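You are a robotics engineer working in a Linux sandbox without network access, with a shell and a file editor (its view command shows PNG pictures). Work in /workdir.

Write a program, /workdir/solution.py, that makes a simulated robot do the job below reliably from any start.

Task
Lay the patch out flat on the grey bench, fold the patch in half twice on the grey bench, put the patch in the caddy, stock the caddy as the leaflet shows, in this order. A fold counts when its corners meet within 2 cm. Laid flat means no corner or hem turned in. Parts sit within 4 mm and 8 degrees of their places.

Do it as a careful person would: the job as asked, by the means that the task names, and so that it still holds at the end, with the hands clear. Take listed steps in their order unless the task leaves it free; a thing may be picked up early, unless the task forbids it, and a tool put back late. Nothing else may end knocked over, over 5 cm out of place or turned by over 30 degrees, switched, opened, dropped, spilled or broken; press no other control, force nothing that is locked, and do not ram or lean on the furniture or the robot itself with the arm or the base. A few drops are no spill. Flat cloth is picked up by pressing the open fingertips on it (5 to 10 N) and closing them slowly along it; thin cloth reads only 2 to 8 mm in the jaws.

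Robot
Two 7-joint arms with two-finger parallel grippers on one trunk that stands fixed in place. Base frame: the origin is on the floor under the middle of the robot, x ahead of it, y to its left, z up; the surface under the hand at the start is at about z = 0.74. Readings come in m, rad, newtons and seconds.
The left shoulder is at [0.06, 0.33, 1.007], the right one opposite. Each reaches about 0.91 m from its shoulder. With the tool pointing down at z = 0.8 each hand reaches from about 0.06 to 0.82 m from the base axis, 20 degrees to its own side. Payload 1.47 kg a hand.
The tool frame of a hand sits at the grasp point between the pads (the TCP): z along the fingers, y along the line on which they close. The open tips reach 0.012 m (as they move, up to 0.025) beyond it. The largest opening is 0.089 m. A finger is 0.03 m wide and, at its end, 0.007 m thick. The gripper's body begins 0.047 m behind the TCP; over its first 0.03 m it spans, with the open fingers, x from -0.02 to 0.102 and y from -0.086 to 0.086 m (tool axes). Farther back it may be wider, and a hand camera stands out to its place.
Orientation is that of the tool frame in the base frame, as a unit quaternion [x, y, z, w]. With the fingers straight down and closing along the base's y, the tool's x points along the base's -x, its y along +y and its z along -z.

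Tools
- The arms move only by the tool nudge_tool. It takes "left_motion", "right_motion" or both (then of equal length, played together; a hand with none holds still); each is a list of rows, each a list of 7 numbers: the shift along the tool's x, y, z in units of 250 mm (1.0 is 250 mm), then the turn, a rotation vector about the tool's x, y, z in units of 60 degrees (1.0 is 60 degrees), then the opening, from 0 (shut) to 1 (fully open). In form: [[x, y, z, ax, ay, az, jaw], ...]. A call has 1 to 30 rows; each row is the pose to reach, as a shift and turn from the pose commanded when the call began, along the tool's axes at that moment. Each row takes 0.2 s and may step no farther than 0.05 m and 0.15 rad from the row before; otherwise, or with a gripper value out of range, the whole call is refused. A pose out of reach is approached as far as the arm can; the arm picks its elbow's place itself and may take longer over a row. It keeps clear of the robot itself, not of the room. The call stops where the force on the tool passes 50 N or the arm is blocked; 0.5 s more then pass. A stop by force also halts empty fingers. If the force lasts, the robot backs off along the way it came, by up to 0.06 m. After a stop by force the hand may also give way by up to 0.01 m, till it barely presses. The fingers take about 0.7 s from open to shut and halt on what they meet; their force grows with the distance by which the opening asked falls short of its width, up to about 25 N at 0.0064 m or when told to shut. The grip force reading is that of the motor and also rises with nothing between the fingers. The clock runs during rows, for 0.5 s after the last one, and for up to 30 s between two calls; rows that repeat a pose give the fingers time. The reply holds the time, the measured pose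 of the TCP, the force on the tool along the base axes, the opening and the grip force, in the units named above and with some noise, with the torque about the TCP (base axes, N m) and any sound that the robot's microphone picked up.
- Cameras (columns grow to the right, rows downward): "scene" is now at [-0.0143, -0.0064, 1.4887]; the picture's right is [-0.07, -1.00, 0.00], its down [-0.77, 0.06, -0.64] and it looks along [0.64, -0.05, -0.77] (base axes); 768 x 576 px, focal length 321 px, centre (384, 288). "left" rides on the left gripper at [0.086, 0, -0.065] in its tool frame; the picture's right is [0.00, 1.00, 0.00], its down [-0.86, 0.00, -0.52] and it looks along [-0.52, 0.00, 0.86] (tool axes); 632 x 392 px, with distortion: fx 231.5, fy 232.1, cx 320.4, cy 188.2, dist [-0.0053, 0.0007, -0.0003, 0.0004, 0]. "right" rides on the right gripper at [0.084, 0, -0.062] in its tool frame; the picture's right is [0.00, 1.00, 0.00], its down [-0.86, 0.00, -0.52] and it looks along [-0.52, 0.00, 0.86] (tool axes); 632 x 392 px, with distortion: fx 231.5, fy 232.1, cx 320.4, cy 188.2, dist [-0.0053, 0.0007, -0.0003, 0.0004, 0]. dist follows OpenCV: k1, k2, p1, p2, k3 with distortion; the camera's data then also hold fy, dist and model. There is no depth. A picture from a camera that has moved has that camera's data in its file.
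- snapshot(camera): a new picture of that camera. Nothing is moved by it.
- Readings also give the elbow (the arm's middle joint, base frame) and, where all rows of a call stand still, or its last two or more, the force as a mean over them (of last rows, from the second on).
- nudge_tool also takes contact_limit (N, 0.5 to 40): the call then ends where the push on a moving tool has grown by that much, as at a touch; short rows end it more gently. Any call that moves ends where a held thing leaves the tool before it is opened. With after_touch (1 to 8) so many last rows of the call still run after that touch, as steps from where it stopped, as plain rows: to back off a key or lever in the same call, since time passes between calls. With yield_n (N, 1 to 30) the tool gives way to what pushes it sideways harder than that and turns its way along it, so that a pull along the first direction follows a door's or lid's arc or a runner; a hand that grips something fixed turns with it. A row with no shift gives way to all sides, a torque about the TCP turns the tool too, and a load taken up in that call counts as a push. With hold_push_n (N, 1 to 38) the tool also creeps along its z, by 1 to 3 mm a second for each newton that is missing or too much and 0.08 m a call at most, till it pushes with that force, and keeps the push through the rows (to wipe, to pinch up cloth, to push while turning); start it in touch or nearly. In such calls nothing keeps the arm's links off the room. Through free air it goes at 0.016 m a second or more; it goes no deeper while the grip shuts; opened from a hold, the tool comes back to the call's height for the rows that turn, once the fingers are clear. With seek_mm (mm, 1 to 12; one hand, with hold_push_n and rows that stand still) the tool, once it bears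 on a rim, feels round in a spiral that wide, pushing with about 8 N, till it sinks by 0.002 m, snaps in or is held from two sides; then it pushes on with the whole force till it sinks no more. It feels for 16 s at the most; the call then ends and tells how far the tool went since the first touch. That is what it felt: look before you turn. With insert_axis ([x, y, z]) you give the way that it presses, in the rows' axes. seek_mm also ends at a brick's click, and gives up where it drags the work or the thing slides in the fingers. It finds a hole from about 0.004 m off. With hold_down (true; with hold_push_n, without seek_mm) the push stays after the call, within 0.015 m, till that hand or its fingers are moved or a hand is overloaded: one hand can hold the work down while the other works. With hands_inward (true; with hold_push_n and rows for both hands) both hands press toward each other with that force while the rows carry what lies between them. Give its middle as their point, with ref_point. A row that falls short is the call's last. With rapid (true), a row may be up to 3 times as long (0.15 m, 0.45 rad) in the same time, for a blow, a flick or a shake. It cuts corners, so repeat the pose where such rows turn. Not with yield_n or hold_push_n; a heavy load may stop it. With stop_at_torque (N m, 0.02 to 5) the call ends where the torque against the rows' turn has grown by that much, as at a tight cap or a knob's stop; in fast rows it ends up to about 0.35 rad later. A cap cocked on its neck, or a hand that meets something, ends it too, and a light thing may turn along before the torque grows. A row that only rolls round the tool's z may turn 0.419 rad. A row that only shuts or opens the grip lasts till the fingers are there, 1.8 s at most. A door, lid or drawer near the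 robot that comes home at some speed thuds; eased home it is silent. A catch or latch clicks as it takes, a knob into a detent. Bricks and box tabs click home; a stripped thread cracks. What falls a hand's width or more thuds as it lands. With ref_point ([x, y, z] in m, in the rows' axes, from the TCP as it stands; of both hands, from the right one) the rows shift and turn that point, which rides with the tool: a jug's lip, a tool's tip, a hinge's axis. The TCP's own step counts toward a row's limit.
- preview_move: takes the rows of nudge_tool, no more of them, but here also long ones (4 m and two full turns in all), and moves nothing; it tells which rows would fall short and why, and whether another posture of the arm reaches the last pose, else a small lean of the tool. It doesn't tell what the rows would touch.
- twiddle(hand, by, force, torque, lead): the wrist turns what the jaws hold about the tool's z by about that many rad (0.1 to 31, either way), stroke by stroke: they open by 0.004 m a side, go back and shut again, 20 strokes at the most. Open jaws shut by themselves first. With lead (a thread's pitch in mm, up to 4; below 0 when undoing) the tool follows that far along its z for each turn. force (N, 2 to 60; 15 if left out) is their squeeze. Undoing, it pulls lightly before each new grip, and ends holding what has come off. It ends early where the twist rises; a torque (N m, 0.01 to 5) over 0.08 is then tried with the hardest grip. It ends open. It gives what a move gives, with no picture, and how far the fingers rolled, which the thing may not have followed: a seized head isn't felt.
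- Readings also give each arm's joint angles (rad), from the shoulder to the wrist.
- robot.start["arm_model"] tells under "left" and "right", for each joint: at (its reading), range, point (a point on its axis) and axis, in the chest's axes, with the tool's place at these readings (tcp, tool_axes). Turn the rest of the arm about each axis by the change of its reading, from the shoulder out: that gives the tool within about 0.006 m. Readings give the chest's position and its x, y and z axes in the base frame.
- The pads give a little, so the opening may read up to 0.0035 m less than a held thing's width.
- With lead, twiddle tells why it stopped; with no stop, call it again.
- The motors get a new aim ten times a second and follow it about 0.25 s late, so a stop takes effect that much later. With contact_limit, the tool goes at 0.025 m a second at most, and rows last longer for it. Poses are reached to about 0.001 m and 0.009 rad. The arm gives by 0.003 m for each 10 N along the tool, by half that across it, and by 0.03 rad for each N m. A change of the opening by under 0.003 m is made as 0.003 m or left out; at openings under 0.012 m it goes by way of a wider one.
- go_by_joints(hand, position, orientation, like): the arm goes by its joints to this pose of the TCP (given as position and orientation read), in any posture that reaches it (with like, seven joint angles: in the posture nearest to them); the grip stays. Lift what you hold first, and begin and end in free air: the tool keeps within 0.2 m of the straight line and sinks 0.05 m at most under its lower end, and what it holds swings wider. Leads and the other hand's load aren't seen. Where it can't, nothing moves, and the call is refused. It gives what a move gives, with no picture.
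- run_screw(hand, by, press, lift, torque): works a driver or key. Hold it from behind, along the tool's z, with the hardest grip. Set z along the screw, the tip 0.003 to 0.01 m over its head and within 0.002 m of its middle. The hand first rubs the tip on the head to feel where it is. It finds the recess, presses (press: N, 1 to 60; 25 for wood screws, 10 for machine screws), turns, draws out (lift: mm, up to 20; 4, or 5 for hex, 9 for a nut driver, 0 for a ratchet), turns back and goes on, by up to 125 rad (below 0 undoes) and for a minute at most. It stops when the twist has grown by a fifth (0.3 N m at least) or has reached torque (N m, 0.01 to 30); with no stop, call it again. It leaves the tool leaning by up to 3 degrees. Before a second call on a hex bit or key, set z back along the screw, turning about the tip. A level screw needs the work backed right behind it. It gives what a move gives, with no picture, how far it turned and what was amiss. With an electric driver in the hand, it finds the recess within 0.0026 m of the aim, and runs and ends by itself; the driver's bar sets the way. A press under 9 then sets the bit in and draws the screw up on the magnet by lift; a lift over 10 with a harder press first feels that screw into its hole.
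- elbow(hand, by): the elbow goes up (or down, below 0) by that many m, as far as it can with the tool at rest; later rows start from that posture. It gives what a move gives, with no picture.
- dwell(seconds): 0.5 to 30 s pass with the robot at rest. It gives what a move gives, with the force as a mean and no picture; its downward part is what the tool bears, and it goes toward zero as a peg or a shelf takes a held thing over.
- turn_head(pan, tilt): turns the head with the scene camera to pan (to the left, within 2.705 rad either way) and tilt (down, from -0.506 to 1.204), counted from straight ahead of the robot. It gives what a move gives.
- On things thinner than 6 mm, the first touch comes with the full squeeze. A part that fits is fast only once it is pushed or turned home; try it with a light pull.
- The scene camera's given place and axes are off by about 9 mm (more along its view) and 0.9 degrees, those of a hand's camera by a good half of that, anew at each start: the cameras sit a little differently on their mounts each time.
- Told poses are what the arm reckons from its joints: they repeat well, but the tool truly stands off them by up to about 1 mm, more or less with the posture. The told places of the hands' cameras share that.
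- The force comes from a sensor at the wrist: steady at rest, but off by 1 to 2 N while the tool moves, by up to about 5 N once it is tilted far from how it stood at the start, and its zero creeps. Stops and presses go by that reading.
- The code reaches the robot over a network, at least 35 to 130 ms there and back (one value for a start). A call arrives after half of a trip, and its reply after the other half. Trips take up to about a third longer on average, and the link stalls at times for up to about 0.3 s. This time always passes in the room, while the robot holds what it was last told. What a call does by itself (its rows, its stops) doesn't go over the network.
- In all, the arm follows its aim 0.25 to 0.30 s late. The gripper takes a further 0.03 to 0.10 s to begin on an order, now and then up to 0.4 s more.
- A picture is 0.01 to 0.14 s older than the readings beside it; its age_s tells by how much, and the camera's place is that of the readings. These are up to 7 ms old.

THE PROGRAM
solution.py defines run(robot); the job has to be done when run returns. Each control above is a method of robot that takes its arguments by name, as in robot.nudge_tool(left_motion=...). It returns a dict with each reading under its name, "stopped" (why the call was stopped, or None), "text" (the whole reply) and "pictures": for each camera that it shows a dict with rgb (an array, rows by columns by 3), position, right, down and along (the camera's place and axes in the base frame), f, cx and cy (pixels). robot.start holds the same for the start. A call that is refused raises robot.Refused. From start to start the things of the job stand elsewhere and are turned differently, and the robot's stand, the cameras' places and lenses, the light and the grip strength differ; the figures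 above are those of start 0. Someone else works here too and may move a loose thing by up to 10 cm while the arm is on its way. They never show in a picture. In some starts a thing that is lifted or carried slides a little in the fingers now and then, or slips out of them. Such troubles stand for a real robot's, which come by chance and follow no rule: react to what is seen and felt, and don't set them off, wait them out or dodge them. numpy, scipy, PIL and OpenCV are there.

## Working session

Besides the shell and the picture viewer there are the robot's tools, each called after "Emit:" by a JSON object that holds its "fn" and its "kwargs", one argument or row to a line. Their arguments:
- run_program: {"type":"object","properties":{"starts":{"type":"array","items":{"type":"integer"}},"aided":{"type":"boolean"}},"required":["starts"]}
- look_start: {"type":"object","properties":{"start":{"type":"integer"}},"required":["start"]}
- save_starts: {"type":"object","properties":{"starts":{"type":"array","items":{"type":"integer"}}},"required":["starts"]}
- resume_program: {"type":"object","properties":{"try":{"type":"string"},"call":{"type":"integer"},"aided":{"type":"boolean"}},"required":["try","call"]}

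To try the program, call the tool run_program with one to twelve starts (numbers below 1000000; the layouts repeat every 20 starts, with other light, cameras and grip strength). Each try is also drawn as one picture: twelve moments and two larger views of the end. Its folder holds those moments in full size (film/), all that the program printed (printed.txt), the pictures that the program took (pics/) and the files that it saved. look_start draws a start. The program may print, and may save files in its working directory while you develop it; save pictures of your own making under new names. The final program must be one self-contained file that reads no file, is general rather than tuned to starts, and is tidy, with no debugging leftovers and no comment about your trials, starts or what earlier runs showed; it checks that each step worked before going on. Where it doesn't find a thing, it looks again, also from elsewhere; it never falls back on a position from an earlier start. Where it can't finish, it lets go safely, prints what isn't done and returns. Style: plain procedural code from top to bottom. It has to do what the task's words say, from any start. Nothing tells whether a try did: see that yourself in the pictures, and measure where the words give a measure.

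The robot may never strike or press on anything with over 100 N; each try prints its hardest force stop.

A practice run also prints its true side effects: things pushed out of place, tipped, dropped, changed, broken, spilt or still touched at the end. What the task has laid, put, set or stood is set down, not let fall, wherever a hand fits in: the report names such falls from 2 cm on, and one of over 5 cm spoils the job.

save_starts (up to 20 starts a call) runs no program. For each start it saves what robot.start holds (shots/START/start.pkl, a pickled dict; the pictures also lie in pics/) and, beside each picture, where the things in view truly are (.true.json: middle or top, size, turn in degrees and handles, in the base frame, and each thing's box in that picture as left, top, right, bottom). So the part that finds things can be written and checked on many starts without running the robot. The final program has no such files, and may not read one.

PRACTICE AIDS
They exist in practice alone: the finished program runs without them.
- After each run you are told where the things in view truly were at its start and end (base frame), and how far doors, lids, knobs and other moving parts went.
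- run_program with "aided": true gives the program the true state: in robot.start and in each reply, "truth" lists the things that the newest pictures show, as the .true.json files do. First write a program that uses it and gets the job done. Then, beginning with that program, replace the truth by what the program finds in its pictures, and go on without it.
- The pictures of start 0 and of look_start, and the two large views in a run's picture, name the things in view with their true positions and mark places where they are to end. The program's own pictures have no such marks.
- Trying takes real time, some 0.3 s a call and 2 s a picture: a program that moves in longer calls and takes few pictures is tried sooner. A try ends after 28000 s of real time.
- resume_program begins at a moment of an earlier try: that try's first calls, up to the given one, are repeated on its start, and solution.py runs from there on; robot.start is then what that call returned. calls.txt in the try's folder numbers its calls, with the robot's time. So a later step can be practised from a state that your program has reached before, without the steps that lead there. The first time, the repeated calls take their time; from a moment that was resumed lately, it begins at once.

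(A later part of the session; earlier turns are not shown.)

```bash
cd /workdir; cat dev/hands.py; cat dev/main.py
```

```text
def width(hand):
    return state["reading"][hand + "_gripper_width"]


def holds(hand):
    return width(hand) > 0.0008


def both_hold():
    return holds("left") and holds("right")


def tips_of(hand):
    p = measured(hand)
    return p[:3] + tips_beyond_tcp(p[6]) * rotation(p).apply([0, 0, 1.0])


def span_now():
    return np.linalg.norm((tips_of("left") - tips_of("right"))[:2])


def middle_now():
    return (tips_of("left") + tips_of("right"))[:2] / 2


def line_now():
    return 90 + wrap(bearing(tips_of("left") - tips_of("right")) - 90)


def slide_fingers(robot, hand, start, end, shift=(0.0, 0.0), force=7):
    """Moves the fingers slowly from one opening to another while they press on the cloth."""
    p, count = measured(hand), max(2, int(abs(end - start) / 0.006))
    rows = [changed(p, jaw=jaw, xy=p[:2] + np.multiply(shift, k / count), heading=p[3] + 0.3 * (k % 2))
            for k, jaw in enumerate(np.linspace(start, end, count + 1))][1:]
    move(robot, {hand: rows + rows[-1:] * 3}, hold_push_n=force)


def hover(robot, grasps, low=False, lean=0):
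    """Brings the open fingers to just above the cloth. A grasp: place, heading, opening, shift while shutting."""
    for heights, step in (((0.04, 0.04) if low else (0.17, 0.08), 0.045), ((0.028, 0.008), 0.025)):
        if not move(robot, {hand: [tips_at(hand, xy, height, heading, jaw, lean * unit(heading), height < 0.1) for height in heights]
                            for hand, (xy, heading, jaw, _) in grasps.items()}, step=step):
            return False
    return True


def gather(robot, hand, jaw, shift=(0.0, 0.0), force=7):
    """Presses the open fingertips on the cloth and closes them along it."""
    for _ in range(3):
        move(robot, {hand: [measured(hand)] * 3}, hold_push_n=force - 1)
        if state["reading"][hand + "_force"][2] > 1.8:
            break
    slide_fingers(robot, hand, jaw, 0.0, shift, force)


def lift_off(robot, hands):
    move(robot, {hand: [changed(measured(hand), z=measured(hand)[2] + 0.025)] for hand in hands})
    return all(holds(hand) for hand in hands)


def pinch(robot, grasps, widenings=(0.0, 0.016)):
    """Pinches the cloth up with each hand. A hand that comes up empty takes more of it."""
    hands = list(grasps)
    for wider in widenings:
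        takes = {hand: (grasps[hand][0] + grasps[hand][3] * wider / grasps[hand][2], grasps[hand][1], grasps[hand][2] + wider,
                        grasps[hand][3] * (1 + wider / grasps[hand][2])) for hand in hands}
        if not hover(robot, takes, low=wider > 0):
            return False
        for hand, (_, _, jaw, shift) in takes.items():
            gather(robot, hand, jaw, shift)
        if lift_off(robot, hands):
            return all(holds(hand) for hand in grasps)
        hands = [hand for hand in hands if not holds(hand)]
    return False


def let_go(robot, hands, jaw=0.045):
    move(robot, {hand: [changed(measured(hand), jaw=jaw)] for hand in hands})
    move(robot, {hand: [tips_at(hand, tips_of(hand)[:2], max(0.17, tips_of(hand)[2] - state["bench_z"]), measured(hand)[3], jaw)]
                 for hand in hands})


def park(robot, hand):
    y, heading = (state["limit"] - 0.27, 45) if hand == "right" else (state["limit"] + 0.5, 0)
    move(robot, {hand: [pose([state["front"] + 0.1, y], 1.06, heading, 0.06)]})
    tidy_posture(robot, hand)


def carry(robot, stations, step=0.045, lean=(0.0, 0.0), **options):
    """Takes both hands along, as they stand to each other. A station: the middle between them, the height,
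    the bearing from the right hand to the left and the span."""
    line, paths, fine = line_now(), {}, []
    here = np.array([*middle_now(), (tips_of("left") + tips_of("right"))[2] / 2 - state["bench_z"], line, span_now()])
    for xy, height, turn, span in stations:
        there = np.array([*xy, height, turn, span])
        fine += list(np.linspace(here, there, 2 + int(abs(turn - here[3]) / 25))[1:])
        here = there
    for hand, side in (("left", 0.5), ("right", -0.5)):
        heading = measured(hand)[3] - line
        paths[hand] = [tips_at(hand, [x, y] + side * span * unit(turn), height, heading + turn, 0, lean) for x, y, height, turn, span in fine]
    return move(robot, paths, step=step, **options) and both_hold()


def stretch(robot, height, most):
    """Draws the hands apart till the cloth between them is taut, and gives the span that leaves it just slack."""
    carry(robot, [(middle_now(), height, line_now(), span_now() + most)], step=0.01, contact_limit=2)
    log('STRETCH', span_now())  #D
    return span_now() - 0.006


def vertices_of(outline):
    hull = cv2.convexHull(outline.astype(np.float32))
    points = cv2.approxPolyDP(hull, 0.009, True)[:, 0].astype(float)
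    return points if cv2.contourArea(points.astype(np.float32), True) > 0 else points[::-1]


def corner_angle(outline, vertex, reach=0.06):
    """The angle that the outline makes at a vertex, between points so far from it."""
    k = np.argmin(np.linalg.norm(outline - vertex, axis=1))
    arms = []
    for ring in (np.roll(outline, -k, 0), np.roll(outline, -k - 1, 0)[::-1]):
        far = np.linalg.norm(ring - vertex, axis=1)
        arms.append(ring[np.argmax(far > reach)] - ring[np.argmax(far > 0.2 * reach)])
    return abs(wrap(bearing(arms[0]) - bearing(arms[1])))


def apex_of(outline):
    """The square corner of a patch that lies folded to a triangle, else None."""
    size, points = cv2.minEnclosingTriangle((1000 * outline[:, None]).astype(np.float32))
    points = points[:, 0].astype(float) / 1000
    if area_of(outline) > 0.85 * size / 1e6 and 0.4 < area_of(outline) / SIDE ** 2 < 0.54:
        return outline[np.argmin(np.linalg.norm(outline - points[np.argmax(sides_of(points)) - 1], axis=1))]
    return None


def hang_and_trail(robot, outline, turn, jaw, apex):
    """Lifts the patch by an outstanding corner and trails it down on the bench. Where it lies folded, it is lifted by a
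    small pinch well inside the apex at which the layers lie open, which takes the upper layer alone."""
    middle, points, state["held_x"] = middle_of(outline), vertices_of(outline), 0.0
    merits = [np.linalg.norm(point - middle) + 0.2 * (point - middle) @ unit(turn) - max(corner_angle(outline, point, 0.04) - 92, 0) / 400
              for point in points]
    tip = points[np.argmax(merits)] if apex is None else apex
    inward = unit(bearing(outline[np.abs(np.linalg.norm(outline - tip, axis=1) - 0.05) < 0.004].mean(0) - tip))
    jaw, depth = (jaw + 0.008, 0.012) if apex is None else (jaw + 0.002, 0.032)
    log('APEX', apex)  #D
    xy = tip + (jaw / 2 + depth) * inward
    heading = azimuth("left", xy) + wrap(bearing(inward) + 90 - azimuth("left", xy), 180)
    held = pinch(robot, {"left": (xy, heading, jaw, inward * jaw / 2)})
    log('GATHER hang', width('left'))  #D
    if held:
        tail, way = np.array([state["front"] + 0.33, state["limit"] + 0.07]), unit(132)
        over = np.maximum(middle, [state["front"] + 0.1, state["limit"] + 0.08])
        held = (move(robot, {"left": [tips_at("left", over, 0.25, heading, 0), tips_at("left", over, 0.47, heading, 0),
                                      tips_at("left", tail, 0.47, heading, 0)]}) and
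                move(robot, {"left": [tips_at("left", tail + way * ahead, height, heading, 0) for ahead, height
                                      in ((-0.01, 0.43), (0.04, 0.36), (0.25, 0.16), (0.43, 0.01))]}, step=0.035))
    let_go(robot, ["left"], jaw)
    return held


def grasp_near(outline, vertex, along, inward, jaw):
    """Where to pinch along an edge, as near to its end as both fingers find cloth under them."""
    depths = np.arange(-0.012, 0.06, 0.002)
    for gap in np.arange(0.009, 0.06, 0.003):
        under = [depths[[inside(outline, vertex + a * along + d * inward) > 0 for d in depths]]
                 for a in (gap - 0.002, gap + jaw + 0.002)]
        if min(len(run) for run in under) >= 6:
            depth = max(run[0] for run in under) + 0.011
            if min(run[-1] for run in under) >= depth - 0.004:
                return vertex + (gap + jaw / 2) * along + depth * inward
    return None


def room_from_parts(xy):
    return min((np.linalg.norm(xy - place) for place, _, _ in state["obstacles"]), default=1.0)


def turned(v, degrees):
    return np.linalg.norm(v) * unit(bearing(v) + degrees)


def edge_grasps(outline, right, left, inward, jaw):
    """How the hands take the two ends of an edge, and what that costs in lean and twist; None if they can't."""
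    line = 90 + wrap(bearing(left - right) - 90)
    left_xy = grasp_near(outline, left, -unit(line), inward, jaw)
    if not -20 < line < 195 or left_xy is None:
        return None
    for swing in np.sign(azimuth("right", right) - line + 90) * np.array([0, 15, 30, 45]):
        heading = line - 90 + swing
        right_xy = grasp_near(outline, right, unit(line + swing), turned(inward, swing), jaw)
        if right_xy is None or np.linalg.norm(left_xy - right_xy) < 0.19 or room_from_parts(right_xy) < 0.06:
            continue
        p = tips_at("right", right_xy, 0.05, heading, jaw, level=True)
        if np.hypot(*p[4:6]) <= 36 and wrist_span("right", p) < 0.635:
            grasps = {"right": (right_xy, heading, jaw, unit(line + swing) * jaw / 2), "left": (left_xy, line - 90, jaw, -unit(line) * jaw / 2)}
            return grasps, np.hypot(*p[4:6]) / 15 + abs(swing) / 20 + abs(line - 90) / 120
    return None


def best_edge(outline, jaw):
    """The edge of the outline that is most like a whole hem, among those that the two hands can take."""
    points, best = vertices_of(outline), None
    for k, skip in np.ndindex(len(points), 3):
        a, b = points[k], points[(k + skip + 1) % len(points)]
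        length, along, inward = np.linalg.norm(b - a), unit(bearing(b - a)), unit(bearing(b - a) + 90)
        depths = (outline - a) @ inward
        if not 0.24 < length < 0.48 or depths.min() < -0.035:
            continue
        tenth = np.floor(10 * (outline - a) @ along / length)
        wavy = np.std([0, 0] + [depths[tenth == n].min() for n in range(10)])
        angles = np.array([corner_angle(outline, a), corner_angle(outline, b)])
        unlike = min(abs(length - SIDE) / 0.015, 3 + abs(length - SIDE) / 0.04) + np.abs(angles - 90).sum() / 20 + wavy / 0.002
        just_held = max(abs(a[0] - state["held_x"]), abs(b[0] - state["held_x"])) < 0.1
        for right, left, away in ((a, b, True), (b, a, depths.max() < 0.21)):
            found = edge_grasps(outline, right, left, inward, jaw)
            if found is None:
                continue
            cost = unlike + found[1] + 8 * just_held + (0 if away else 10 if area_of(outline) > 0.8 * SIDE ** 2 else 0.5)
            log('  edge', np.round(right, 3), np.round(left, 3), 'len %.3f' % length, angles.round(), 'wavy %.4f' % wavy, away, 'cost %.1f' % cost, 'unlike %.1f' % unlike)  #D
            if best is None or cost < best["cost"]:
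                best = dict(cost=cost, inward=inward, hem=depths.max() > 0.21, away=away, jaw=jaw, grasps=found[0])
    return best


def smooth_out(robot, hand, jaw, outward):
    """Sets a pinch down and opens it along the bench, so that the outer finger draws the pleat out."""
    p = measured(hand)
    across = unit(p[3] + 90)
    move(robot, {hand: [p] * 3}, hold_push_n=4)
    slide_fingers(robot, hand, 0.0, jaw, across * np.sign(across @ outward) * jaw / 2, 5)


def set_down(robot):
    """Lowers what a hand still holds onto the free part of the bench and lets go."""
    for hand, other in (("left", "right"), ("right", "left")):
        if holds(hand) and state["pose"][hand][6] == 0 and tips_of(hand)[2] > state["bench_z"] + 0.06:
            let_go(robot, [other])
            park(robot, other)
            heading, xy = measured(hand)[3], work_middle() - [0, 0.05 if hand == "right" else 0]
            move(robot, {hand: [tips_at(hand, tips_of(hand)[:2], 0.45, heading, 0), tips_at(hand, xy, 0.45, heading, 0),
                                tips_at(hand, xy + [-0.08, 0.05], 0.03, heading, 0)]})
            let_go(robot, [hand])


def lay_by_edge(robot, edge):
    """Lifts the patch by the two ends of an edge and draws it down on the bench with the same face up. Drawn away
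    from the robot, it runs over the bench's front edge, which combs out the hem that trails."""
    front, held = state["front"], pinch(robot, edge["grasps"])
    if edge["away"]:
        track = [(-0.03, 0.4), (-0.03, 0.23), (0.1, 0.17), (0.22, 0.05), (0.3, 0.025), (0.345, 0.006)]
    else:
        track = [(0.42, 0.38), (0.42, 0.35), (0.38, 0.31), (0.23, 0.155), (0.09, 0.035), (0.05, 0.006)]
    y = state["limit"] + (0.05 if edge["hem"] else 0.09)
    if held:
        span = span_now()
        over = np.maximum(middle_now() + 0.08 * edge["inward"], [front + 0.05, y + 0.02 + span / 2 * np.sin(np.radians(line_now()))])
        held = carry(robot, [(over, 0.2, line_now(), span), (over, 0.38, line_now(), span),
                             ([front + track[0][0], y + span / 2 + 0.02], track[0][1], 90, span)])
    if held:
        span, state["held_x"] = stretch(robot, track[0][1], 0.11), front + track[-1][0]
        held = carry(robot, [([front + ahead, y + span / 2], height, 90, span) for ahead, height in track[1:]], step=0.035)
    if held and edge["hem"]:
        for hand, outward in (("right", unit(-90)), ("left", unit(90))):
            smooth_out(robot, hand, edge["jaw"] + 0.01, outward)
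    set_down(robot)
    let_go(robot, ["left", "right"], edge["jaw"] + 0.01)
    park(robot, "right")
    return held


def corner_gaps(outline):
    """For each corner of the outline's box, the way from it to the nearest point of the outline."""
    return np.array([outline[np.argmin(np.linalg.norm(outline - corner, axis=1))] - corner for corner in box_of(outline)])


def lies_flat(outline, slack, share=0.965):
    corners, box = corners_of(outline), box_of(outline)
    log('FLAT?', 'area %.4f' % area_of(outline), np.round(sides_of(corners), 3), np.round(np.linalg.norm(corner_gaps(outline), axis=1), 3), np.round(1000*np.array(tp('own_corners'))[:,2]-740), tp('lies_open'), np.round(sides_of(np.array(tp('own_corners'))), 3))  #D
    return area_of(outline) > share * SIDE ** 2 and np.linalg.norm(corner_gaps(outline), axis=1).max() < slack


def wipe_corners(robot, outline):
    """At each corner one finger holds the patch down while the other wipes outward, which lays down what stands up."""
    box = box_of(outline)
    for k, gap in enumerate(corner_gaps(outline)):
        inward = unit(bearing(gap + 0.03 * unit(bearing(box[k - 2] - box[k]))))
        stroke = np.clip(2 * np.linalg.norm(gap) + 0.028, 0.05, 0.078)
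        xy = box[k] + (stroke + 0.014) * inward
        heading = azimuth("left", xy) + wrap(bearing(inward) + 90 - azimuth("left", xy), 180)
        if hover(robot, {"left": (xy, heading, 0.0, None)}):
            move(robot, {"left": [measured("left")] * 3}, hold_push_n=5)
            slide_fingers(robot, "left", 0.0, stroke, -inward * stroke / 2, 5)
        let_go(robot, ["left"], stroke)


def work_middle():
    return np.array([state["front"] + 0.2, state["limit"] + 0.18])


def astray(outline):
    """Whether the patch is out of sight or lies among the parts."""
    return outline is None or middle_of(outline)[1] < state["limit"] - 0.08


def lay_flat(robot, outline, folded):
    """Shakes out and lays down the patch, each time by the best hem in sight, till it lies flat. Gives its last outline."""
    best, stale, wipes, jaw = 0.0, 2, 0, 0.036
    for attempt in range(26):
        if not astray(outline) and lies_flat(outline, 0.045, 0.92):
            log('WIPE')  #D
            wipe_corners(robot, outline)
            outline, wipes = see_patch(robot, work_middle()), wipes + 1
        if astray(outline) or lies_flat(outline, np.clip(0.009 + 0.002 * wipes, 0.013, 0.019)):
            break
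        outline[:, 0] = np.maximum(outline[:, 0], state["front"])
        edge = best_edge(outline, jaw) if stale < (6 if area_of(outline) > 0.8 * SIDE ** 2 else 2) else None
        log('ACTION', attempt, 'edge' if edge else 'hang', edge and edge['hem'], jaw)  #D
        apex = near_corners(outline)[0] if folded and area_of(outline) > 0.88 * np.prod(sides_of(box_of(outline))[:2]) else apex_of(outline)
        held = lay_by_edge(robot, edge) if edge else hang_and_trail(robot, outline, 20 + 130 * attempt, jaw, apex)
        folded = folded and not held
        jaw = 0.036 if held else min(jaw + 0.01, 0.066)
        outline = see_patch(robot, work_middle())
        if not held:
            stale += 0.7
        elif outline is not None:
            stale = 0 if not edge or area_of(outline) > 1.06 * best else stale + 1
            best = area_of(outline) if not edge else max(best, area_of(outline))
    return outline



def patch_place(cams):
    """Where the survey's pictures show the patch, or None."""
    blob = largest_blob(share(cams, ["patch"], 0.01) > 0.6)
    return plan_places()[blob].mean(0) if blob.sum() > 500 else None


def fetch_patch(robot, place):
    """Takes the patch from among the parts or out of the caddy, and sets it down on the free bench."""
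    cam = look(robot, "right", pose(place - [0.09, 0], state["bench_z"] + 0.3, 0, JAW_MAX, (22, 0)))
    keep('fetch', cam)  #D
    outline = outline_of(cam, state["bench_z"] + 0.015)[0]
    if outline is None:
        return
    spots = middle_of(outline) + 0.01 * (np.array(list(np.ndindex(21, 21))) - 10)
    xy = max(spots, key=lambda xy: 2 * min(inside(outline, xy), 0.04) + min(room_from_parts(xy), 0.07) - 0.1 * np.linalg.norm(xy - place))
    heading, jaw = azimuth("right", xy), 0.06
    move(robot, {"right": [tips_at("right", xy, height, heading, jaw, level=True) for height in (0.17, 0.09)]})
    move(robot, {"right": [tips_at("right", xy, 0.0, heading, jaw, level=True)]}, step=0.01, contact_limit=3)
    if tips_of("right")[2] < state["bench_z"] + 0.028:
        gather(robot, "right", jaw)
    move(robot, {"right": [changed(measured("right"), z=measured("right")[2] + 0.1)]}, step=0.025)
    set_down(robot)
    let_go(robot, ["right"])


def find_patch(robot, cams):
    """The outline of the patch that a survey shows, once it lies on the free bench; None if it isn't found."""
    place = patch_place(cams)
    log('PLACE', place, state['limit'])  #D
    if place is not None and place[1] < state["limit"] - 0.08:
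        fetch_patch(robot, place)
        place = work_middle()
    park(robot, "right")
    return None if place is None else see_patch(robot, place)


def halves(outline):
    """The sides that a fold can leave of this rectangle."""
    sides = sides_of(box_of(outline))[:2]
    return [sides / [2, 1], sides / [1, 2]]


def has_shape(outline, shapes, slack):
    """Whether the outline is a full rectangle with one of these pairs of sides. Layers that lie askew make it larger."""
    shape('SHAPE', outline)  #D
    if outline is None:
        return False
    sides = np.sort(sides_of(box_of(outline))[:2])
    return (min(np.abs(sides - np.sort(pair)).max() for pair in shapes) < slack
            and np.linalg.norm(corner_gaps(outline), axis=1).max() < slack + 0.005)


def fold_twice(robot, flat, slack):
    """Folds the flat patch twice. Gives its outline, and whether both folds came out true."""
    log('STAGE flat', state['reading']['clock'], tp('lies_open')); shape('FOLD0', flat)  #D
    strip = first_fold(robot, flat)
    gaps(robot, 'fold1')  #D
    if not has_shape(strip, halves(flat), slack):
        return strip, False
    outline = turn_strip(robot, strip)
    gaps(robot, 'turned')  #D
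    if not has_shape(outline, halves(flat), slack + 0.003):
        return outline, False
    log('STAGE strip', state['reading']['clock'])  #D
    packet = second_fold(robot, outline)
    gaps(robot, 'fold2')  #D
    return packet, has_shape(packet, halves(strip), slack)


def find_tray(robot):
    """Looks whether the caddy still stands where it was, else for it. Gives the middle of its tray."""
    if see_seat(robot, next(iter(PARTS))) is None:
        survey(robot, PARTS)
    return state["caddy"][:2] + turned(np.array(TRAY_MIDDLE), state["caddy"][2])


def lies_in_tray(robot, packet):
    """Whether the packet lies within the tray, as large as it was on the bench."""
    tray = find_tray(robot)
    cam = look(robot, "right", pose(tray - [0.07, 0], state["bench_z"] + 0.24, 0, JAW_MAX, (22, 0)))
    keep('tray', cam); gaps(robot, 'tray')  #D
    outline = outline_of(cam, state["bench_z"] + 0.015)[0]
    if not has_shape(outline, [sides_of(box_of(packet))[:2]], 0.02):
        return False
    reach = np.abs((outline - tray) @ np.array([unit(state["caddy"][2]), unit(state["caddy"][2] + 90)]).T).max(0)
    return np.all(reach < np.array(TRAY_SIZE) / 2 + 0.004)


def stow_patch(robot, outline):
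    """Lays the patch flat, folds it twice and puts it in the caddy. After a step that failed, it starts afresh."""
    for attempt in range(6):
        if astray(outline):
            outline = find_patch(robot, survey(robot, PARTS))
        outline = lay_flat(robot, outline, attempt > 0)
        if astray(outline):
            continue
        if not lies_flat(outline, 0.02):
            break
        outline, folded = fold_twice(robot, outline, 0.0055 + 0.0007 * attempt)
        if folded:
            log('STAGE square', state['reading']['clock'])  #D
            tray = find_tray(robot)
            park(robot, "right")
            put_in_caddy(robot, outline, tray)
            if lies_in_tray(robot, outline):
                log('STAGE tray', state['reading']['clock'])  #D
                return True
            outline = None
        log('STAGE AGAIN', attempt)  #D
    return False


def let_go_safely(robot):
    """Sets down whatever the hands still hold."""
    if width("right") > 0.012 and width("right") > state["pose"]["right"][6] + 0.003:
        across = width("right")
        move(robot, {"right": [changed(measured("right"), z=state["bench_z"] + 0.16)]})
        put_down(robot, np.array([state["front"] + 0.1, state["limit"] + 0.04]), 0, 0.002, across)
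    set_down(robot)
    let_go(robot, ["left", "right"])


def run(robot):
    begin(robot)
    stowed, loose = False, list(PARTS)
    try:
        cams = survey(robot, PARTS, calibrate=True)
        if len(state["parts"]) < len(PARTS):
            cams = survey(robot, PARTS)
        note_free_bench()
        stowed = stow_patch(robot, find_patch(robot, cams))
        while stowed and loose and stock_part(robot, loose[0], loose):
            state["parts"].pop(loose.pop(0), None)
    except Exception as trouble:
        log(__import__('traceback').format_exc())  #D
        print("Stopped by:", trouble)
        let_go_safely(robot)
    for hand in ("right", "left"):
        rest(robot, hand)
    gaps(robot, 'end'); log('STAGE end', state['reading']['clock'], stowed, loose)  #D
    if not stowed:
        print("Not done: the patch does not lie folded twice in the caddy.")
    if loose:
        print("Not done: these parts are not in their seats:", ", ".join(loose))
```

```bash
cd /workdir; cat dev/folds.py
```

```text
INWARD = {"left": -1, "right": 1}
OVERHANG = 0.026


def drop_crease(robot, hands, jaw):
    """Lets go of a crease and tips it forward as the fingers leave."""
    move(robot, {hand: [changed(measured(hand), jaw=jaw)] for hand in hands})
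    move(robot, {hand: [changed(measured(hand), z=measured(hand)[2] + 0.03, xy=measured(hand)[:2] + [0.03, 0]),
                        changed(measured(hand), z=measured(hand)[2] + 0.07, xy=measured(hand)[:2] + [0.04, 0])] for hand in hands})
    let_go(robot, hands, jaw)


def first_fold(robot, outline):
    """Pinches the patch at both ends of its middle line, lifts it till it hangs double, lowers it before the bench
    and draws it on over the front edge, which keeps both halves taut."""
    right, left = middle_line(outline, 90)
    line, front = bearing(left - right), state["front"]
    log('FOLD1', right.round(4), left.round(4), tp('own_corners'))  #D
    inward, jaw = 0.012 * unit(line), 0.042
    grasps = {hand: (xy + [0.001, 0], line, jaw, np.zeros(2)) for hand, xy in (("right", right + inward), ("left", left - inward))}
    held = pinch(robot, grasps, (0.0,))
    log('GATHER', width('right'), width('left'))  #D
    if held:
        span = span_now()
        y = state["limit"] + 0.04 + span / 2
        held = carry(robot, [(middle_now(), 0.2, line_now(), span), ([front + 0.05, y], 0.2, 90, span)])
    if held:
        span = stretch(robot, 0.2, 0.04)
        gaps(robot, 'hang')  #D
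        held = (carry(robot, [([front - 0.035, y], 0.2, 90, span), ([front - 0.035, y], 0.04, 90, span), ([front + 0.02, y], 0.02, 90, span)], lean=(-20, 0), step=0.035)
                and carry(robot, [([front + 0.2, y], 0.011, 90, span)], step=0.03))
        gaps(robot, 'drawn')  #D
    set_down(robot)
    drop_crease(robot, grasps, 0.03)
    park(robot, "right")
    return see_patch(robot, [front + 0.14, state["limit"] + 0.2])


def slide_patch(robot, xy, heading, stations):
    """Presses the left hand's open fingertips on the patch and slides it over the bench. A station: place and heading."""
    jaw, lean = 0.08, -14 if stations[-1][0][0] < 0.34 else 0
    if hover(robot, {"left": (xy, heading, jaw, None)}, lean=lean):
        move(robot, {"left": [measured("left")] * 8}, hold_push_n=3)
        p = measured("left")
        move(robot, {"left": [changed(p, xy=p[:2] + place - xy, heading=turn, lean=turned(p[4:6], turn - heading)) for place, turn in stations]},
             step=0.015, turn=0.1, hold_push_n=3)
    let_go(robot, ["left"], jaw)


def scoop_pose(hand, tip, height, lean, jaw, roll=0):
    """A hand's pose, pointing down and toward the other hand, with the lower finger's tip at this place and height."""
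    side = INWARD[hand]
    p = pose(tip, state["bench_z"] + height, -side * roll, jaw, (0, side * lean))
    _, y, z = rotation(p).as_matrix().T
    p[:3] -= side * y * jaw / 2 + tips_beyond_tcp(jaw) * z
    return p


def sweep(robot, tips, stations, **options):
    """Takes scooping hands through stations: ahead of and inward from their tips' places, height, lean, opening, roll."""
    return move(robot, {hand: [scoop_pose(hand, tip + [ahead, INWARD[hand] * inward], *stance)
                               for ahead, inward, *stance in stations] for hand, tip in tips.items()}, **options)


def scoop(robot, corners):
    """Takes corners that stand out over the bench's front edge by their faces: a finger dips beside each, goes under it
    and raises it, then the other shuts on it. Gives the places of the fingertips."""
    tips = {hand: np.array([state["front"] - 0.023, y + INWARD[hand] * 0.021]) for hand, y in corners.items()}
    sweep(robot, tips, [(0, -0.08, 0.15, 45, 0.066), (0, -0.06, 0.02, 45, 0.066)])
    sweep(robot, tips, [(0, -0.026, -0.033, 45, 0.066), (0, -0.003, -0.033, 45, 0.066)], step=0.015, contact_limit=6)
    sweep(robot, tips, [(0, 0, 0.004, 45, 0.045), (0.008, 0, 0.006, 45, 0.045)], step=0.008)
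    tips = {hand: tip + [0.008, 0] for hand, tip in tips.items()}
    sweep(robot, tips, [(0, 0, 0.006, 45, jaw) for jaw in (0.036, 0.027, 0.018, 0.009, 0, 0, 0)])
    for hand in tips: log('GATHER scoop', hand, width(hand), state['reading'][hand + '_grip_force'])  #D
    return tips


def slide_to_edge(robot, outline):
    """Slides the patch square to the bench till its near end stands out over the front edge, clear of the parts.
    Gives the near corners, reckoned from the far ones since the end droops."""
    lengths, y = sides_of(ordered_corners(outline))[[0, 2], None], max(0.22, state["limit"] + 0.12)
    for attempt in range(4):
        corners = ordered_corners(outline)
        turn = bearing(corners[1] + corners[2] - corners[0] - corners[3])
        near = corners[1:3] - lengths * unit(turn)
        middle = (near + corners[1:3]).mean(0) / 2
        squared = middle + np.array([turned(corner - middle, -turn) for corner in near])
        shift = np.array([state["front"] - OVERHANG - squared[:, 0].mean(), y - squared[0, 1]])
        log('GAPS slide', shift.round(4), round(turn, 1), near.round(4).tolist(), tp('own_corners'), state["front"] - OVERHANG, y)  #D
        if abs(shift[0]) < 0.004 and abs(shift[1]) < 0.015 and abs(turn) < 3:
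            return near
        slide_patch(robot, middle, turn, [(middle + shift, 0)])
        outline = see_patch(robot, middle + shift)
        if outline is None:
            break
    return None


def turn_strip(robot, outline):
    """Turns the strip on the bench till its open hems face the right hand."""
    near, far = middle_line(outline, 0)
    place = np.array([state["front"] + 0.19, max(0.3, state["limit"] + 0.2)])
    slide_patch(robot, (near + far) / 2, bearing(far - near), [(place, 0), (place, 90)])
    return see_patch(robot, place)


def scene_corners(robot, expected):
    """The strip's near corners as the head sees them; the expected ones if it sees none near to those."""
    cam = snapshot(robot, "scene")
    keep('scene', cam)  #D
    outline = outline_of(cam, state["bench_z"] + 0.003)[0]
    if outline is None or np.abs(near_corners(outline) - expected).max() > 0.12:
        log('GAPS scene unexpected')  #D
        return expected
    return near_corners(outline)


def withdraw(robot, tips, height, lean):
    """Opens scooping hands and draws the lower fingers out from under the corners."""
    sweep(robot, tips, [(0, inward, height + rise, lean - upright, 0.02) for inward, rise, upright in
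                        ((0.003, 0, 0), (-0.015, 0.003, 3), (-0.035, 0.022, 10), (-0.04, 0.16, 15))], step=0.02)


def lay_end_back(robot, tips, corners, scene_error):
    """Lifts the held end, draws the strip on over the front edge and lays that end back on the free one, as the head
    sees it. The hands roll with the hanging strip, so that its two layers don't shift on each other."""
    sweep(robot, tips, [(ahead, 0.004, height, lean, 0, roll) for ahead, height, lean, roll in
                        ((0.03, 0.06, 50, 10), (0.12, 0.2, 65, 45), (0.16, 0.35, 65, 60))])
    if not both_hold():
        set_down(robot)
        let_go(robot, tips)
        return
    sweep(robot, tips, [(-0.03, 0.004, height, 65, 0, 60) for height in (0.35, 0.23)])
    gaps(robot, 'hang')  #D
    sweep(robot, tips, [(ahead, 0.004, height, 60, 0, 60) for ahead, height in ((0.1, 0.19), (0.2, 0.13), (0.25, 0.12))], step=0.03)
    for stations in (((0.14, 0.135, 60, 30), (0.07, 0.09, 55, 0)), ((0.02, 0.035, 50, 0), (0, 0.012, 45, 0))):
        way = scene_corners(robot, corners + scene_error + [0.075, 0]) - scene_error - corners
        log('GAPS true', tp('own_corners'), 'free', (way + corners).round(4).tolist(), way.round(4).tolist())  #D
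        aims = {hand: tips[hand] + [way[k, 0] - 0.0045, way[:, 1].mean()] for k, hand in enumerate(("right", "left"))}
        sweep(robot, aims, [(ahead, 0.003, height, lean, 0, roll) for ahead, height, lean, roll in stations], step=0.02)
    withdraw(robot, aims, 0.012, 45)


def second_fold(robot, outline):
    """Takes one end of the strip by its corners and lays it on the other."""
    state["reading"] = robot.turn_head(pan=0.7, tilt=1.1)
    corners = ordered_corners(outline)[[0, 3]]
    scene_error = scene_corners(robot, corners) - corners
    log('FOLD2 scene error', scene_error.round(4).tolist())  #D
    corners = slide_to_edge(robot, outline)
    if corners is None:
        return see_patch(robot, work_middle())
    tips = scoop(robot, {"right": corners[0, 1], "left": corners[1, 1]})
    if both_hold() and max(width("left"), width("right")) < 0.006:
        lay_end_back(robot, tips, corners, scene_error)
    else:
        withdraw(robot, tips, 0.006, 45)
    park(robot, "right")
    return see_patch(robot, corners.mean(0) + [0.15, 0])


def trailing(xy, height, hang, lean):
    """The right hand's pose with the packet's corner: as it lies (hang 0) or with its diagonal upright (hang 1)."""
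    p = pose(xy, state["bench_z"] + height, -45 * hang, 0, hang * np.array([-25, 25]) + (1 - hang) * np.array([0, lean]))
    p[:3] -= tips_beyond_tcp(0) * rotation(p).apply([0, 0, 1.0])
    return p


def put_in_caddy(robot, outline, tray):
    """Lifts the packet by its four open corners and trails it down in the tray along its diagonal."""
    corners = slide_to_edge(robot, outline)
    park(robot, "left")
    if corners is None:
        return
    gaps(robot, 'slid')  #D
    start, end = scoop(robot, {"right": corners[0, 1]})["right"], tray + [-0.066, -0.06]
    if not holds("right"):
        withdraw(robot, {"right": start}, 0.006, 45)
        return
    move(robot, {"right": [trailing(start + 0.02, 0.08, 0.5, 45), trailing(start + [0.05, 0.02], 0.2, 1, 45),
                           trailing([start[0] + 0.03, state["limit"] + 0.06], 0.32, 1, 45)]})
    if holds("right"):
        move(robot, {"right": [trailing(end + 0.135, 0.32, 1, 45)]})
        tidy_posture(robot, "right")
        gaps(robot, 'carried')  #D
    if holds("right"):
        move(robot, {"right": [trailing(end + ahead, height, hang, 28) for ahead, height, hang in
                               ((0.135, 0.22, 1), (0.113, 0.176, 1), (0.064, 0.106, 0.7), (0.014, 0.041, 0.2), (0, 0.02, 0))]}, step=0.03)
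        withdraw(robot, {"right": end}, 0.02, 28)
    let_go(robot, ["right"])
```

```bash
cd /workdir; cat dev/cloth.py; cat dev/dbg.py; cat dev/ff.py
```

```text
SIDE = 0.32
PITCH = 0.001


def tones(rgb):
    """Each pixel against the bench's grey: the logs of green over red, of green over blue and of the brightness."""
    logs = np.log(cv2.GaussianBlur(rgb, (0, 0), 0.7).astype(np.float32) + 4)
    a, b = logs[..., 1] - logs[..., 0], logs[..., 1] - logs[..., 2]
    grey = (np.abs(a) < 0.3) & (np.abs(b) < 0.3) & (rgb[..., 1] > 65)
    return [tone - np.median(tone[grey]) for tone in (a, b, logs[..., 1])]


def cloth_pixels(rgb):
    a, b, _ = tones(rgb)
    green = ndimage.binary_opening((a > 0.03) & (a + b > 0.26) & (b > 0.1) & (rgb[..., 1] > 18), iterations=1)
    labels, count = ndimage.label(green)
    if not count:
        return green
    blob = labels == 1 + np.argmax(np.bincount(labels.ravel())[1:])
    return ndimage.binary_fill_holes(blob | ndimage.binary_closing(blob, iterations=3))


def hidden_pixels(cam):
    """The rim of a hand camera's picture and the part that the open fingers cover."""
    hidden = np.ones(cam["rgb"].shape[:2], np.uint8)
    clear = [(3, 3), (628, 3), (628, 330), (520, 330), (440, 222), (385, 222), (385, 335), (255, 335), (255, 222),
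             (200, 222), (120, 330), (3, 330)]
    return cv2.fillPoly(hidden, [np.array(clear)], 0).astype(bool)


def outline_of(cam, z):
    """The patch's outline on the level z, anticlockwise, and whether the picture shows all of it."""
    pixels = cloth_pixels(cam["rgb"])
    if pixels.sum() < 400:
        return None, False
    origin = on_level(cam, np.argwhere(pixels).mean(0)[::-1], z)[0] - 0.4
    plan = plan_view(cam, origin, (800, 800), PITCH, z, cv2.GaussianBlur(pixels.astype(np.float32), (0, 0), 0.7)) > 0.5
    contours = cv2.findContours(plan.astype(np.uint8), cv2.RETR_EXTERNAL, cv2.CHAIN_APPROX_NONE)[0]
    if not contours:
        return None, False
    outline = origin + PITCH * max(contours, key=cv2.contourArea)[:, 0, ::-1]
    if cv2.contourArea(outline.astype(np.float32), True) < 0:
        outline = outline[::-1]
    return outline, not (pixels & hidden_pixels(cam)).any()


def area_of(outline):
    return cv2.contourArea(outline.astype(np.float32))


def middle_of(outline):
    m = cv2.moments((outline * 1000).astype(np.float32))
    return np.array([m["m10"], m["m01"]]) / m["m00"] / 1000


def inside(outline, xy):
    """How far a point lies inside the outline (below 0: outside)."""
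    return cv2.pointPolygonTest(outline.astype(np.float32), (float(xy[0]), float(xy[1])), True)


def box_of(outline):
    """Corners (anticlockwise) of the smallest rectangle round the outline."""
    box = cv2.boxPoints(cv2.minAreaRect((outline * 1000).astype(np.float32))).astype(float) / 1000
    return box if cv2.contourArea(box.astype(np.float32), True) > 0 else box[::-1]


def sides_of(polygon):
    return np.linalg.norm(np.roll(polygon, -1, 0) - polygon, axis=1)


def corners_of(outline):
    """The four points of the outline that reach farthest into the corners of its box."""
    box = box_of(outline)
    ways = [unit(bearing(box[k] - box[k - 1])) + unit(bearing(box[k] - box[(k + 1) % 4])) for k in range(4)]
    return np.array([outline[outline @ way > (outline @ way).max() - 0.001].mean(0) for way in ways])


def hem_corners(outline):
    """Where straight lines through the four sides of the outline meet (anticlockwise)."""
    box, lines = box_of(outline), []
    for a, b in zip(box, np.roll(box, -1, 0)):
        along = (outline - a) @ (b - a) / np.sum((b - a) ** 2)
        side = outline[(np.abs(along - 0.5) < 0.36) & ((outline - a) @ unit(bearing(b - a) + 90) < 0.05)]
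        if len(side) < 10:
            return box
        dx, dy, x, y = cv2.fitLine((1000 * side).astype(np.float32), cv2.DIST_HUBER, 0, 0.01, 0.001).ravel()
        lines.append([-dy, dx, (dx * y - dy * x) / 1000])
    lines = np.array(lines, float)
    return np.array([np.linalg.solve(lines[[k - 1, k], :2], lines[[k - 1, k], 2]) for k in range(4)])


def near_corners(outline):
    """The outline's right and left corner on the robot's side."""
    return np.array([outline[outline @ way < (outline @ way).min() + 0.001].mean(0) for way in (unit(45), unit(-45))])


def ordered_corners(outline):
    """The near right, far right, far left and near left corner."""
    corners = hem_corners(outline)
    return np.roll(corners, -np.argmin(corners @ unit(45)), 0)


def middle_line(outline, towards):
    """The two ends of the line that halves the outline and runs most nearly that way."""
    corners = hem_corners(outline)
    middles = (corners + np.roll(corners, 1, 0)) / 2
    k = np.argmax([unit(bearing(middles[n - 2] - middles[n])) @ unit(towards) for n in range(4)])
    centre, line = middles.mean(0), bearing(middles[k - 2] - middles[k])
    along = (outline[np.abs((outline - centre) @ unit(line + 90)) < 0.025] - centre) @ unit(line)
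    return centre + np.median(along[along < 0]) * unit(line), centre + np.median(along[along > 0]) * unit(line)


def see_patch(robot, near, height=0.5):
    """Looks down on the patch with the left hand, again from elsewhere till all of it is in view."""
    near = np.array(near, float)
    for attempt in range(4):
        xy = [max(near[0] - 0.21 * height, 0.24), near[1]]
        cam = look(robot, "left", pose(xy, state["bench_z"] + height - 0.093, 0, JAW_MAX, (22, 0)))
        outline, whole = outline_of(cam, state["bench_z"] + 0.003)
        if whole:
            keep('see', cam)  #D
            tidy_posture(robot, "left")
            return outline
        if outline is not None:
            near = (outline.min(0) + outline.max(0)) / 2 - [0.02, 0]
        height = min(height + 0.05, 0.58)
    return outline

import time, pickle, os
_T0=time.time()
def log(*a):
    with open('log.txt','a') as f: print(*a,file=f)
def trace(hands):
    r=state['reading']
    extra=[l for l in r['text'].split('\n') if not l.startswith(('left_','right_','chest','head','clock')) and 'joints allow' not in l]
    log('%6.1f (%5.0f)'%(r['clock'],time.time()-_T0), r['stopped'] or '', *[f"{h[0]} {np.round(measured(h)[:3],4).tolist()} {np.round(measured(h)[3:6]).tolist()} F{r[h+'_force']} w{r[h+'_gripper_width']} g{r[h+'_grip_force']} q{np.round(r[h+'_joint angles'],1).tolist()}" for h in hands], *extra)
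def truth(name='patch'):
    for t in state.get('truth') or []:
        if t['name']==name: return t
_N=[0]
def keep(label,cam):
    t=truth()
    _N[0]+=1
    log('PIC',_N[0],label,*([t['own_corners'],t['lies_open'],t['top_z']] if t and label in ('see','scene','tray') else []))
    pickle.dump({'cam':cam,'truth':state.get('truth'),'label':label},open('k%03d_%s.pkl'%(_N[0],label),'wb'))
def own_corners(robot):
    if robot.start.get('truth') is None: return np.zeros((4,3))
    snapshot(robot,'scene'); t=truth()
    if t is None:
        for c in ('left','right'):
            snapshot(robot,c); t=t or truth()
    return np.array(t['own_corners']) if t else np.zeros((4,3))
def gaps(robot,label):
    c=own_corners(robot); t=truth() or {}
    d=np.linalg.norm(c[:,None]-c[None],axis=2)
    log('GAPS',label,np.round(1000*(c-c[0]))[1:].astype(int).tolist(),'max %.0f pairs %.0f'%(1000*d.max(),1000*min(max(d[0,1],d[2,3]),max(d[0,3],d[1,2]))),t.get('lies_open'),t.get('top_z')); return c
def true_survey():
    b=truth('grey bench')['top']; state['front']=b[0]-0.355; state['left_edge']=b[1]+0.62; state['held_x']=0
    parts=[t for t in state['truth'] if 'tilt' in t and t['name'] not in ('leaflet','caddy')]
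    state['obstacles']=[(np.array(t['centre'][:2]),max(t['size'][:2])/2,t['size'][2]) for t in parts]
    lf=truth('leaflet')
    state['limit']=max([t['centre'][1]+(0.07 if t['size'][2]>0.06 else 0.055) for t in parts]+[0.0,lf['centre'][1]+0.26 if lf else b[1]+0.12])
    log('SURVEY',state['front'],state['limit'])
_W={}
def watch():
    for t in state.get('truth') or []:
        if 'tilt' in t:
            c=np.array(t['centre']); o=_W.get(t['name'])
            if o is not None and np.linalg.norm(c-o)>0.0025: log('  MOVED',t['name'],o,c,t['tilt'],t['yaw'])
            _W[t['name']]=c
def in_hand(name):
    t=truth(name)
    if t: log('INHAND',name,np.round(1000*(np.array(t['centre'][:2])-measured('right')[:2]),1),'foot %.1f'%(1000*(t['foot_top_z'][0]-.74-foot_height(name))),'tilt',t['tilt'],'yaw',t['yaw'])
def tp(key):
    return (truth() or {'own_corners':np.zeros((4,3)).tolist(),'lies_open':None})[key]
def shape(label,o):
    if o is None: return log(label,None)
    log(label,'box',np.round(sides_of(box_of(o)),3),'area %.4f'%area_of(o),'hems',np.round(sides_of(hem_corners(o)),3),'gaps',np.round(np.linalg.norm(corner_gaps(o),axis=1),3))
CAP=[1e9]
def cap():
    if time.time()-_T0>CAP[0]:
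        CAP[0]=1e9; raise RuntimeError('time cap')
import sys,pickle,numpy as np,cv2
for f in ('core','calib','cloth'): exec(open('/workdir/dev/%s.py'%f).read())
S=pickle.load(open('/tmp/foldset.pkl','rb'))
def load(f):
    d=pickle.load(open(f,'rb')); return d['cam'],outline_of(d['cam'],.743)[0]
def notches(outline,reach=0.05):
    c=ordered_corners(outline); out=[]
    for k in range(4):
        ax=np.array([unit(bearing(c[k]-c[k-1])),unit(bearing(c[k]-c[(k+1)%4]))])
        p=(outline[np.linalg.norm(outline-c[k],axis=1)<reach]-c[k])@ax.T
        out.append(np.linalg.norm(p-p.max(0),axis=1).min())
    return np.array(out)
def gaps_(outline): return np.linalg.norm(np.array([outline[np.argmin(np.linalg.norm(outline - corner, axis=1))] - corner for corner in box_of(outline)]),axis=1)
def rect(cam,outline,first):
    c=np.roll(ordered_corners(outline),-first,0); s=np.round(1000*sides_of(c)).astype(int); H,W=s[0],s[1]
    u,v=np.meshgrid(np.linspace(0,1,H),np.linspace(0,1,W),indexing='ij')
    P=c[0]*((1-u)*(1-v))[...,None]+c[1]*(u*(1-v))[...,None]+c[2]*(u*v)[...,None]+c[3]*((1-u)*v)[...,None]
    uv=project(cam,np.dstack([P,np.full(u.shape,.743)])).astype(np.float32)
    return np.log(cv2.remap(cam['rgb'].astype(np.float32).sum(2),uv[...,0],uv[...,1],cv2.INTER_LINEAR)+10)
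if __name__=='__main__':
  for s in sorted(S,key=lambda s:-s['err']):
    if s['err']>40 or s['kind']!=sys.argv[1]: continue
    cam,o=load(s['file'])
    if s['kind']=='fold2':
        st=load(s['strip'])[1]; a=sides_of(box_of(st))[:2]; b=np.sort(sides_of(box_of(o))[:2])
        dev=b-np.sort([a.max()/2,a.min()])
        print('%-12s e%2d/%2d t%2d notch %s dev %s gap %.0f area %.3f'%(s['name'],s['err'],s['err2'],1000*s['top']-740,np.round(1000*notches(o),1),np.round(1000*dev),1000*gaps_(o).max(),2*area_of(o)/area_of(st)))
    else:
        g=rect(cam,o,0 if s['kind']=='fold1' else 3)   # rows: open hem -> crease
        if s['kind']=='turned': g=g[::-1]
        g=g[3:-5,3:-3]
        h=cv2.GaussianBlur(g,(0,0),sigmaX=9,sigmaY=2,borderType=cv2.BORDER_REFLECT)
        bh=cv2.morphologyEx(h,cv2.MORPH_BLACKHAT,np.ones((31,1)))
        th=cv2.morphologyEx(h,cv2.MORPH_TOPHAT,np.ones((31,1)))
        i=cv2.GaussianBlur(g,(0,0),2)
        cor=[np.median(z[:45,:45])-z[:14,:14].min() for z in (i,i[:,::-1])]
        print('%-12s e%2d/%2d t%2d band %.3f range %.3f corner %.2f notch %s'%(s['name'],s['err'],s['err2'],1000*s['top']-740,bh[-45:].max(),(h[-40:].max(0)-h[-40:].min(0)).max(),max(cor),np.round(1000*notches(o),1)))
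```

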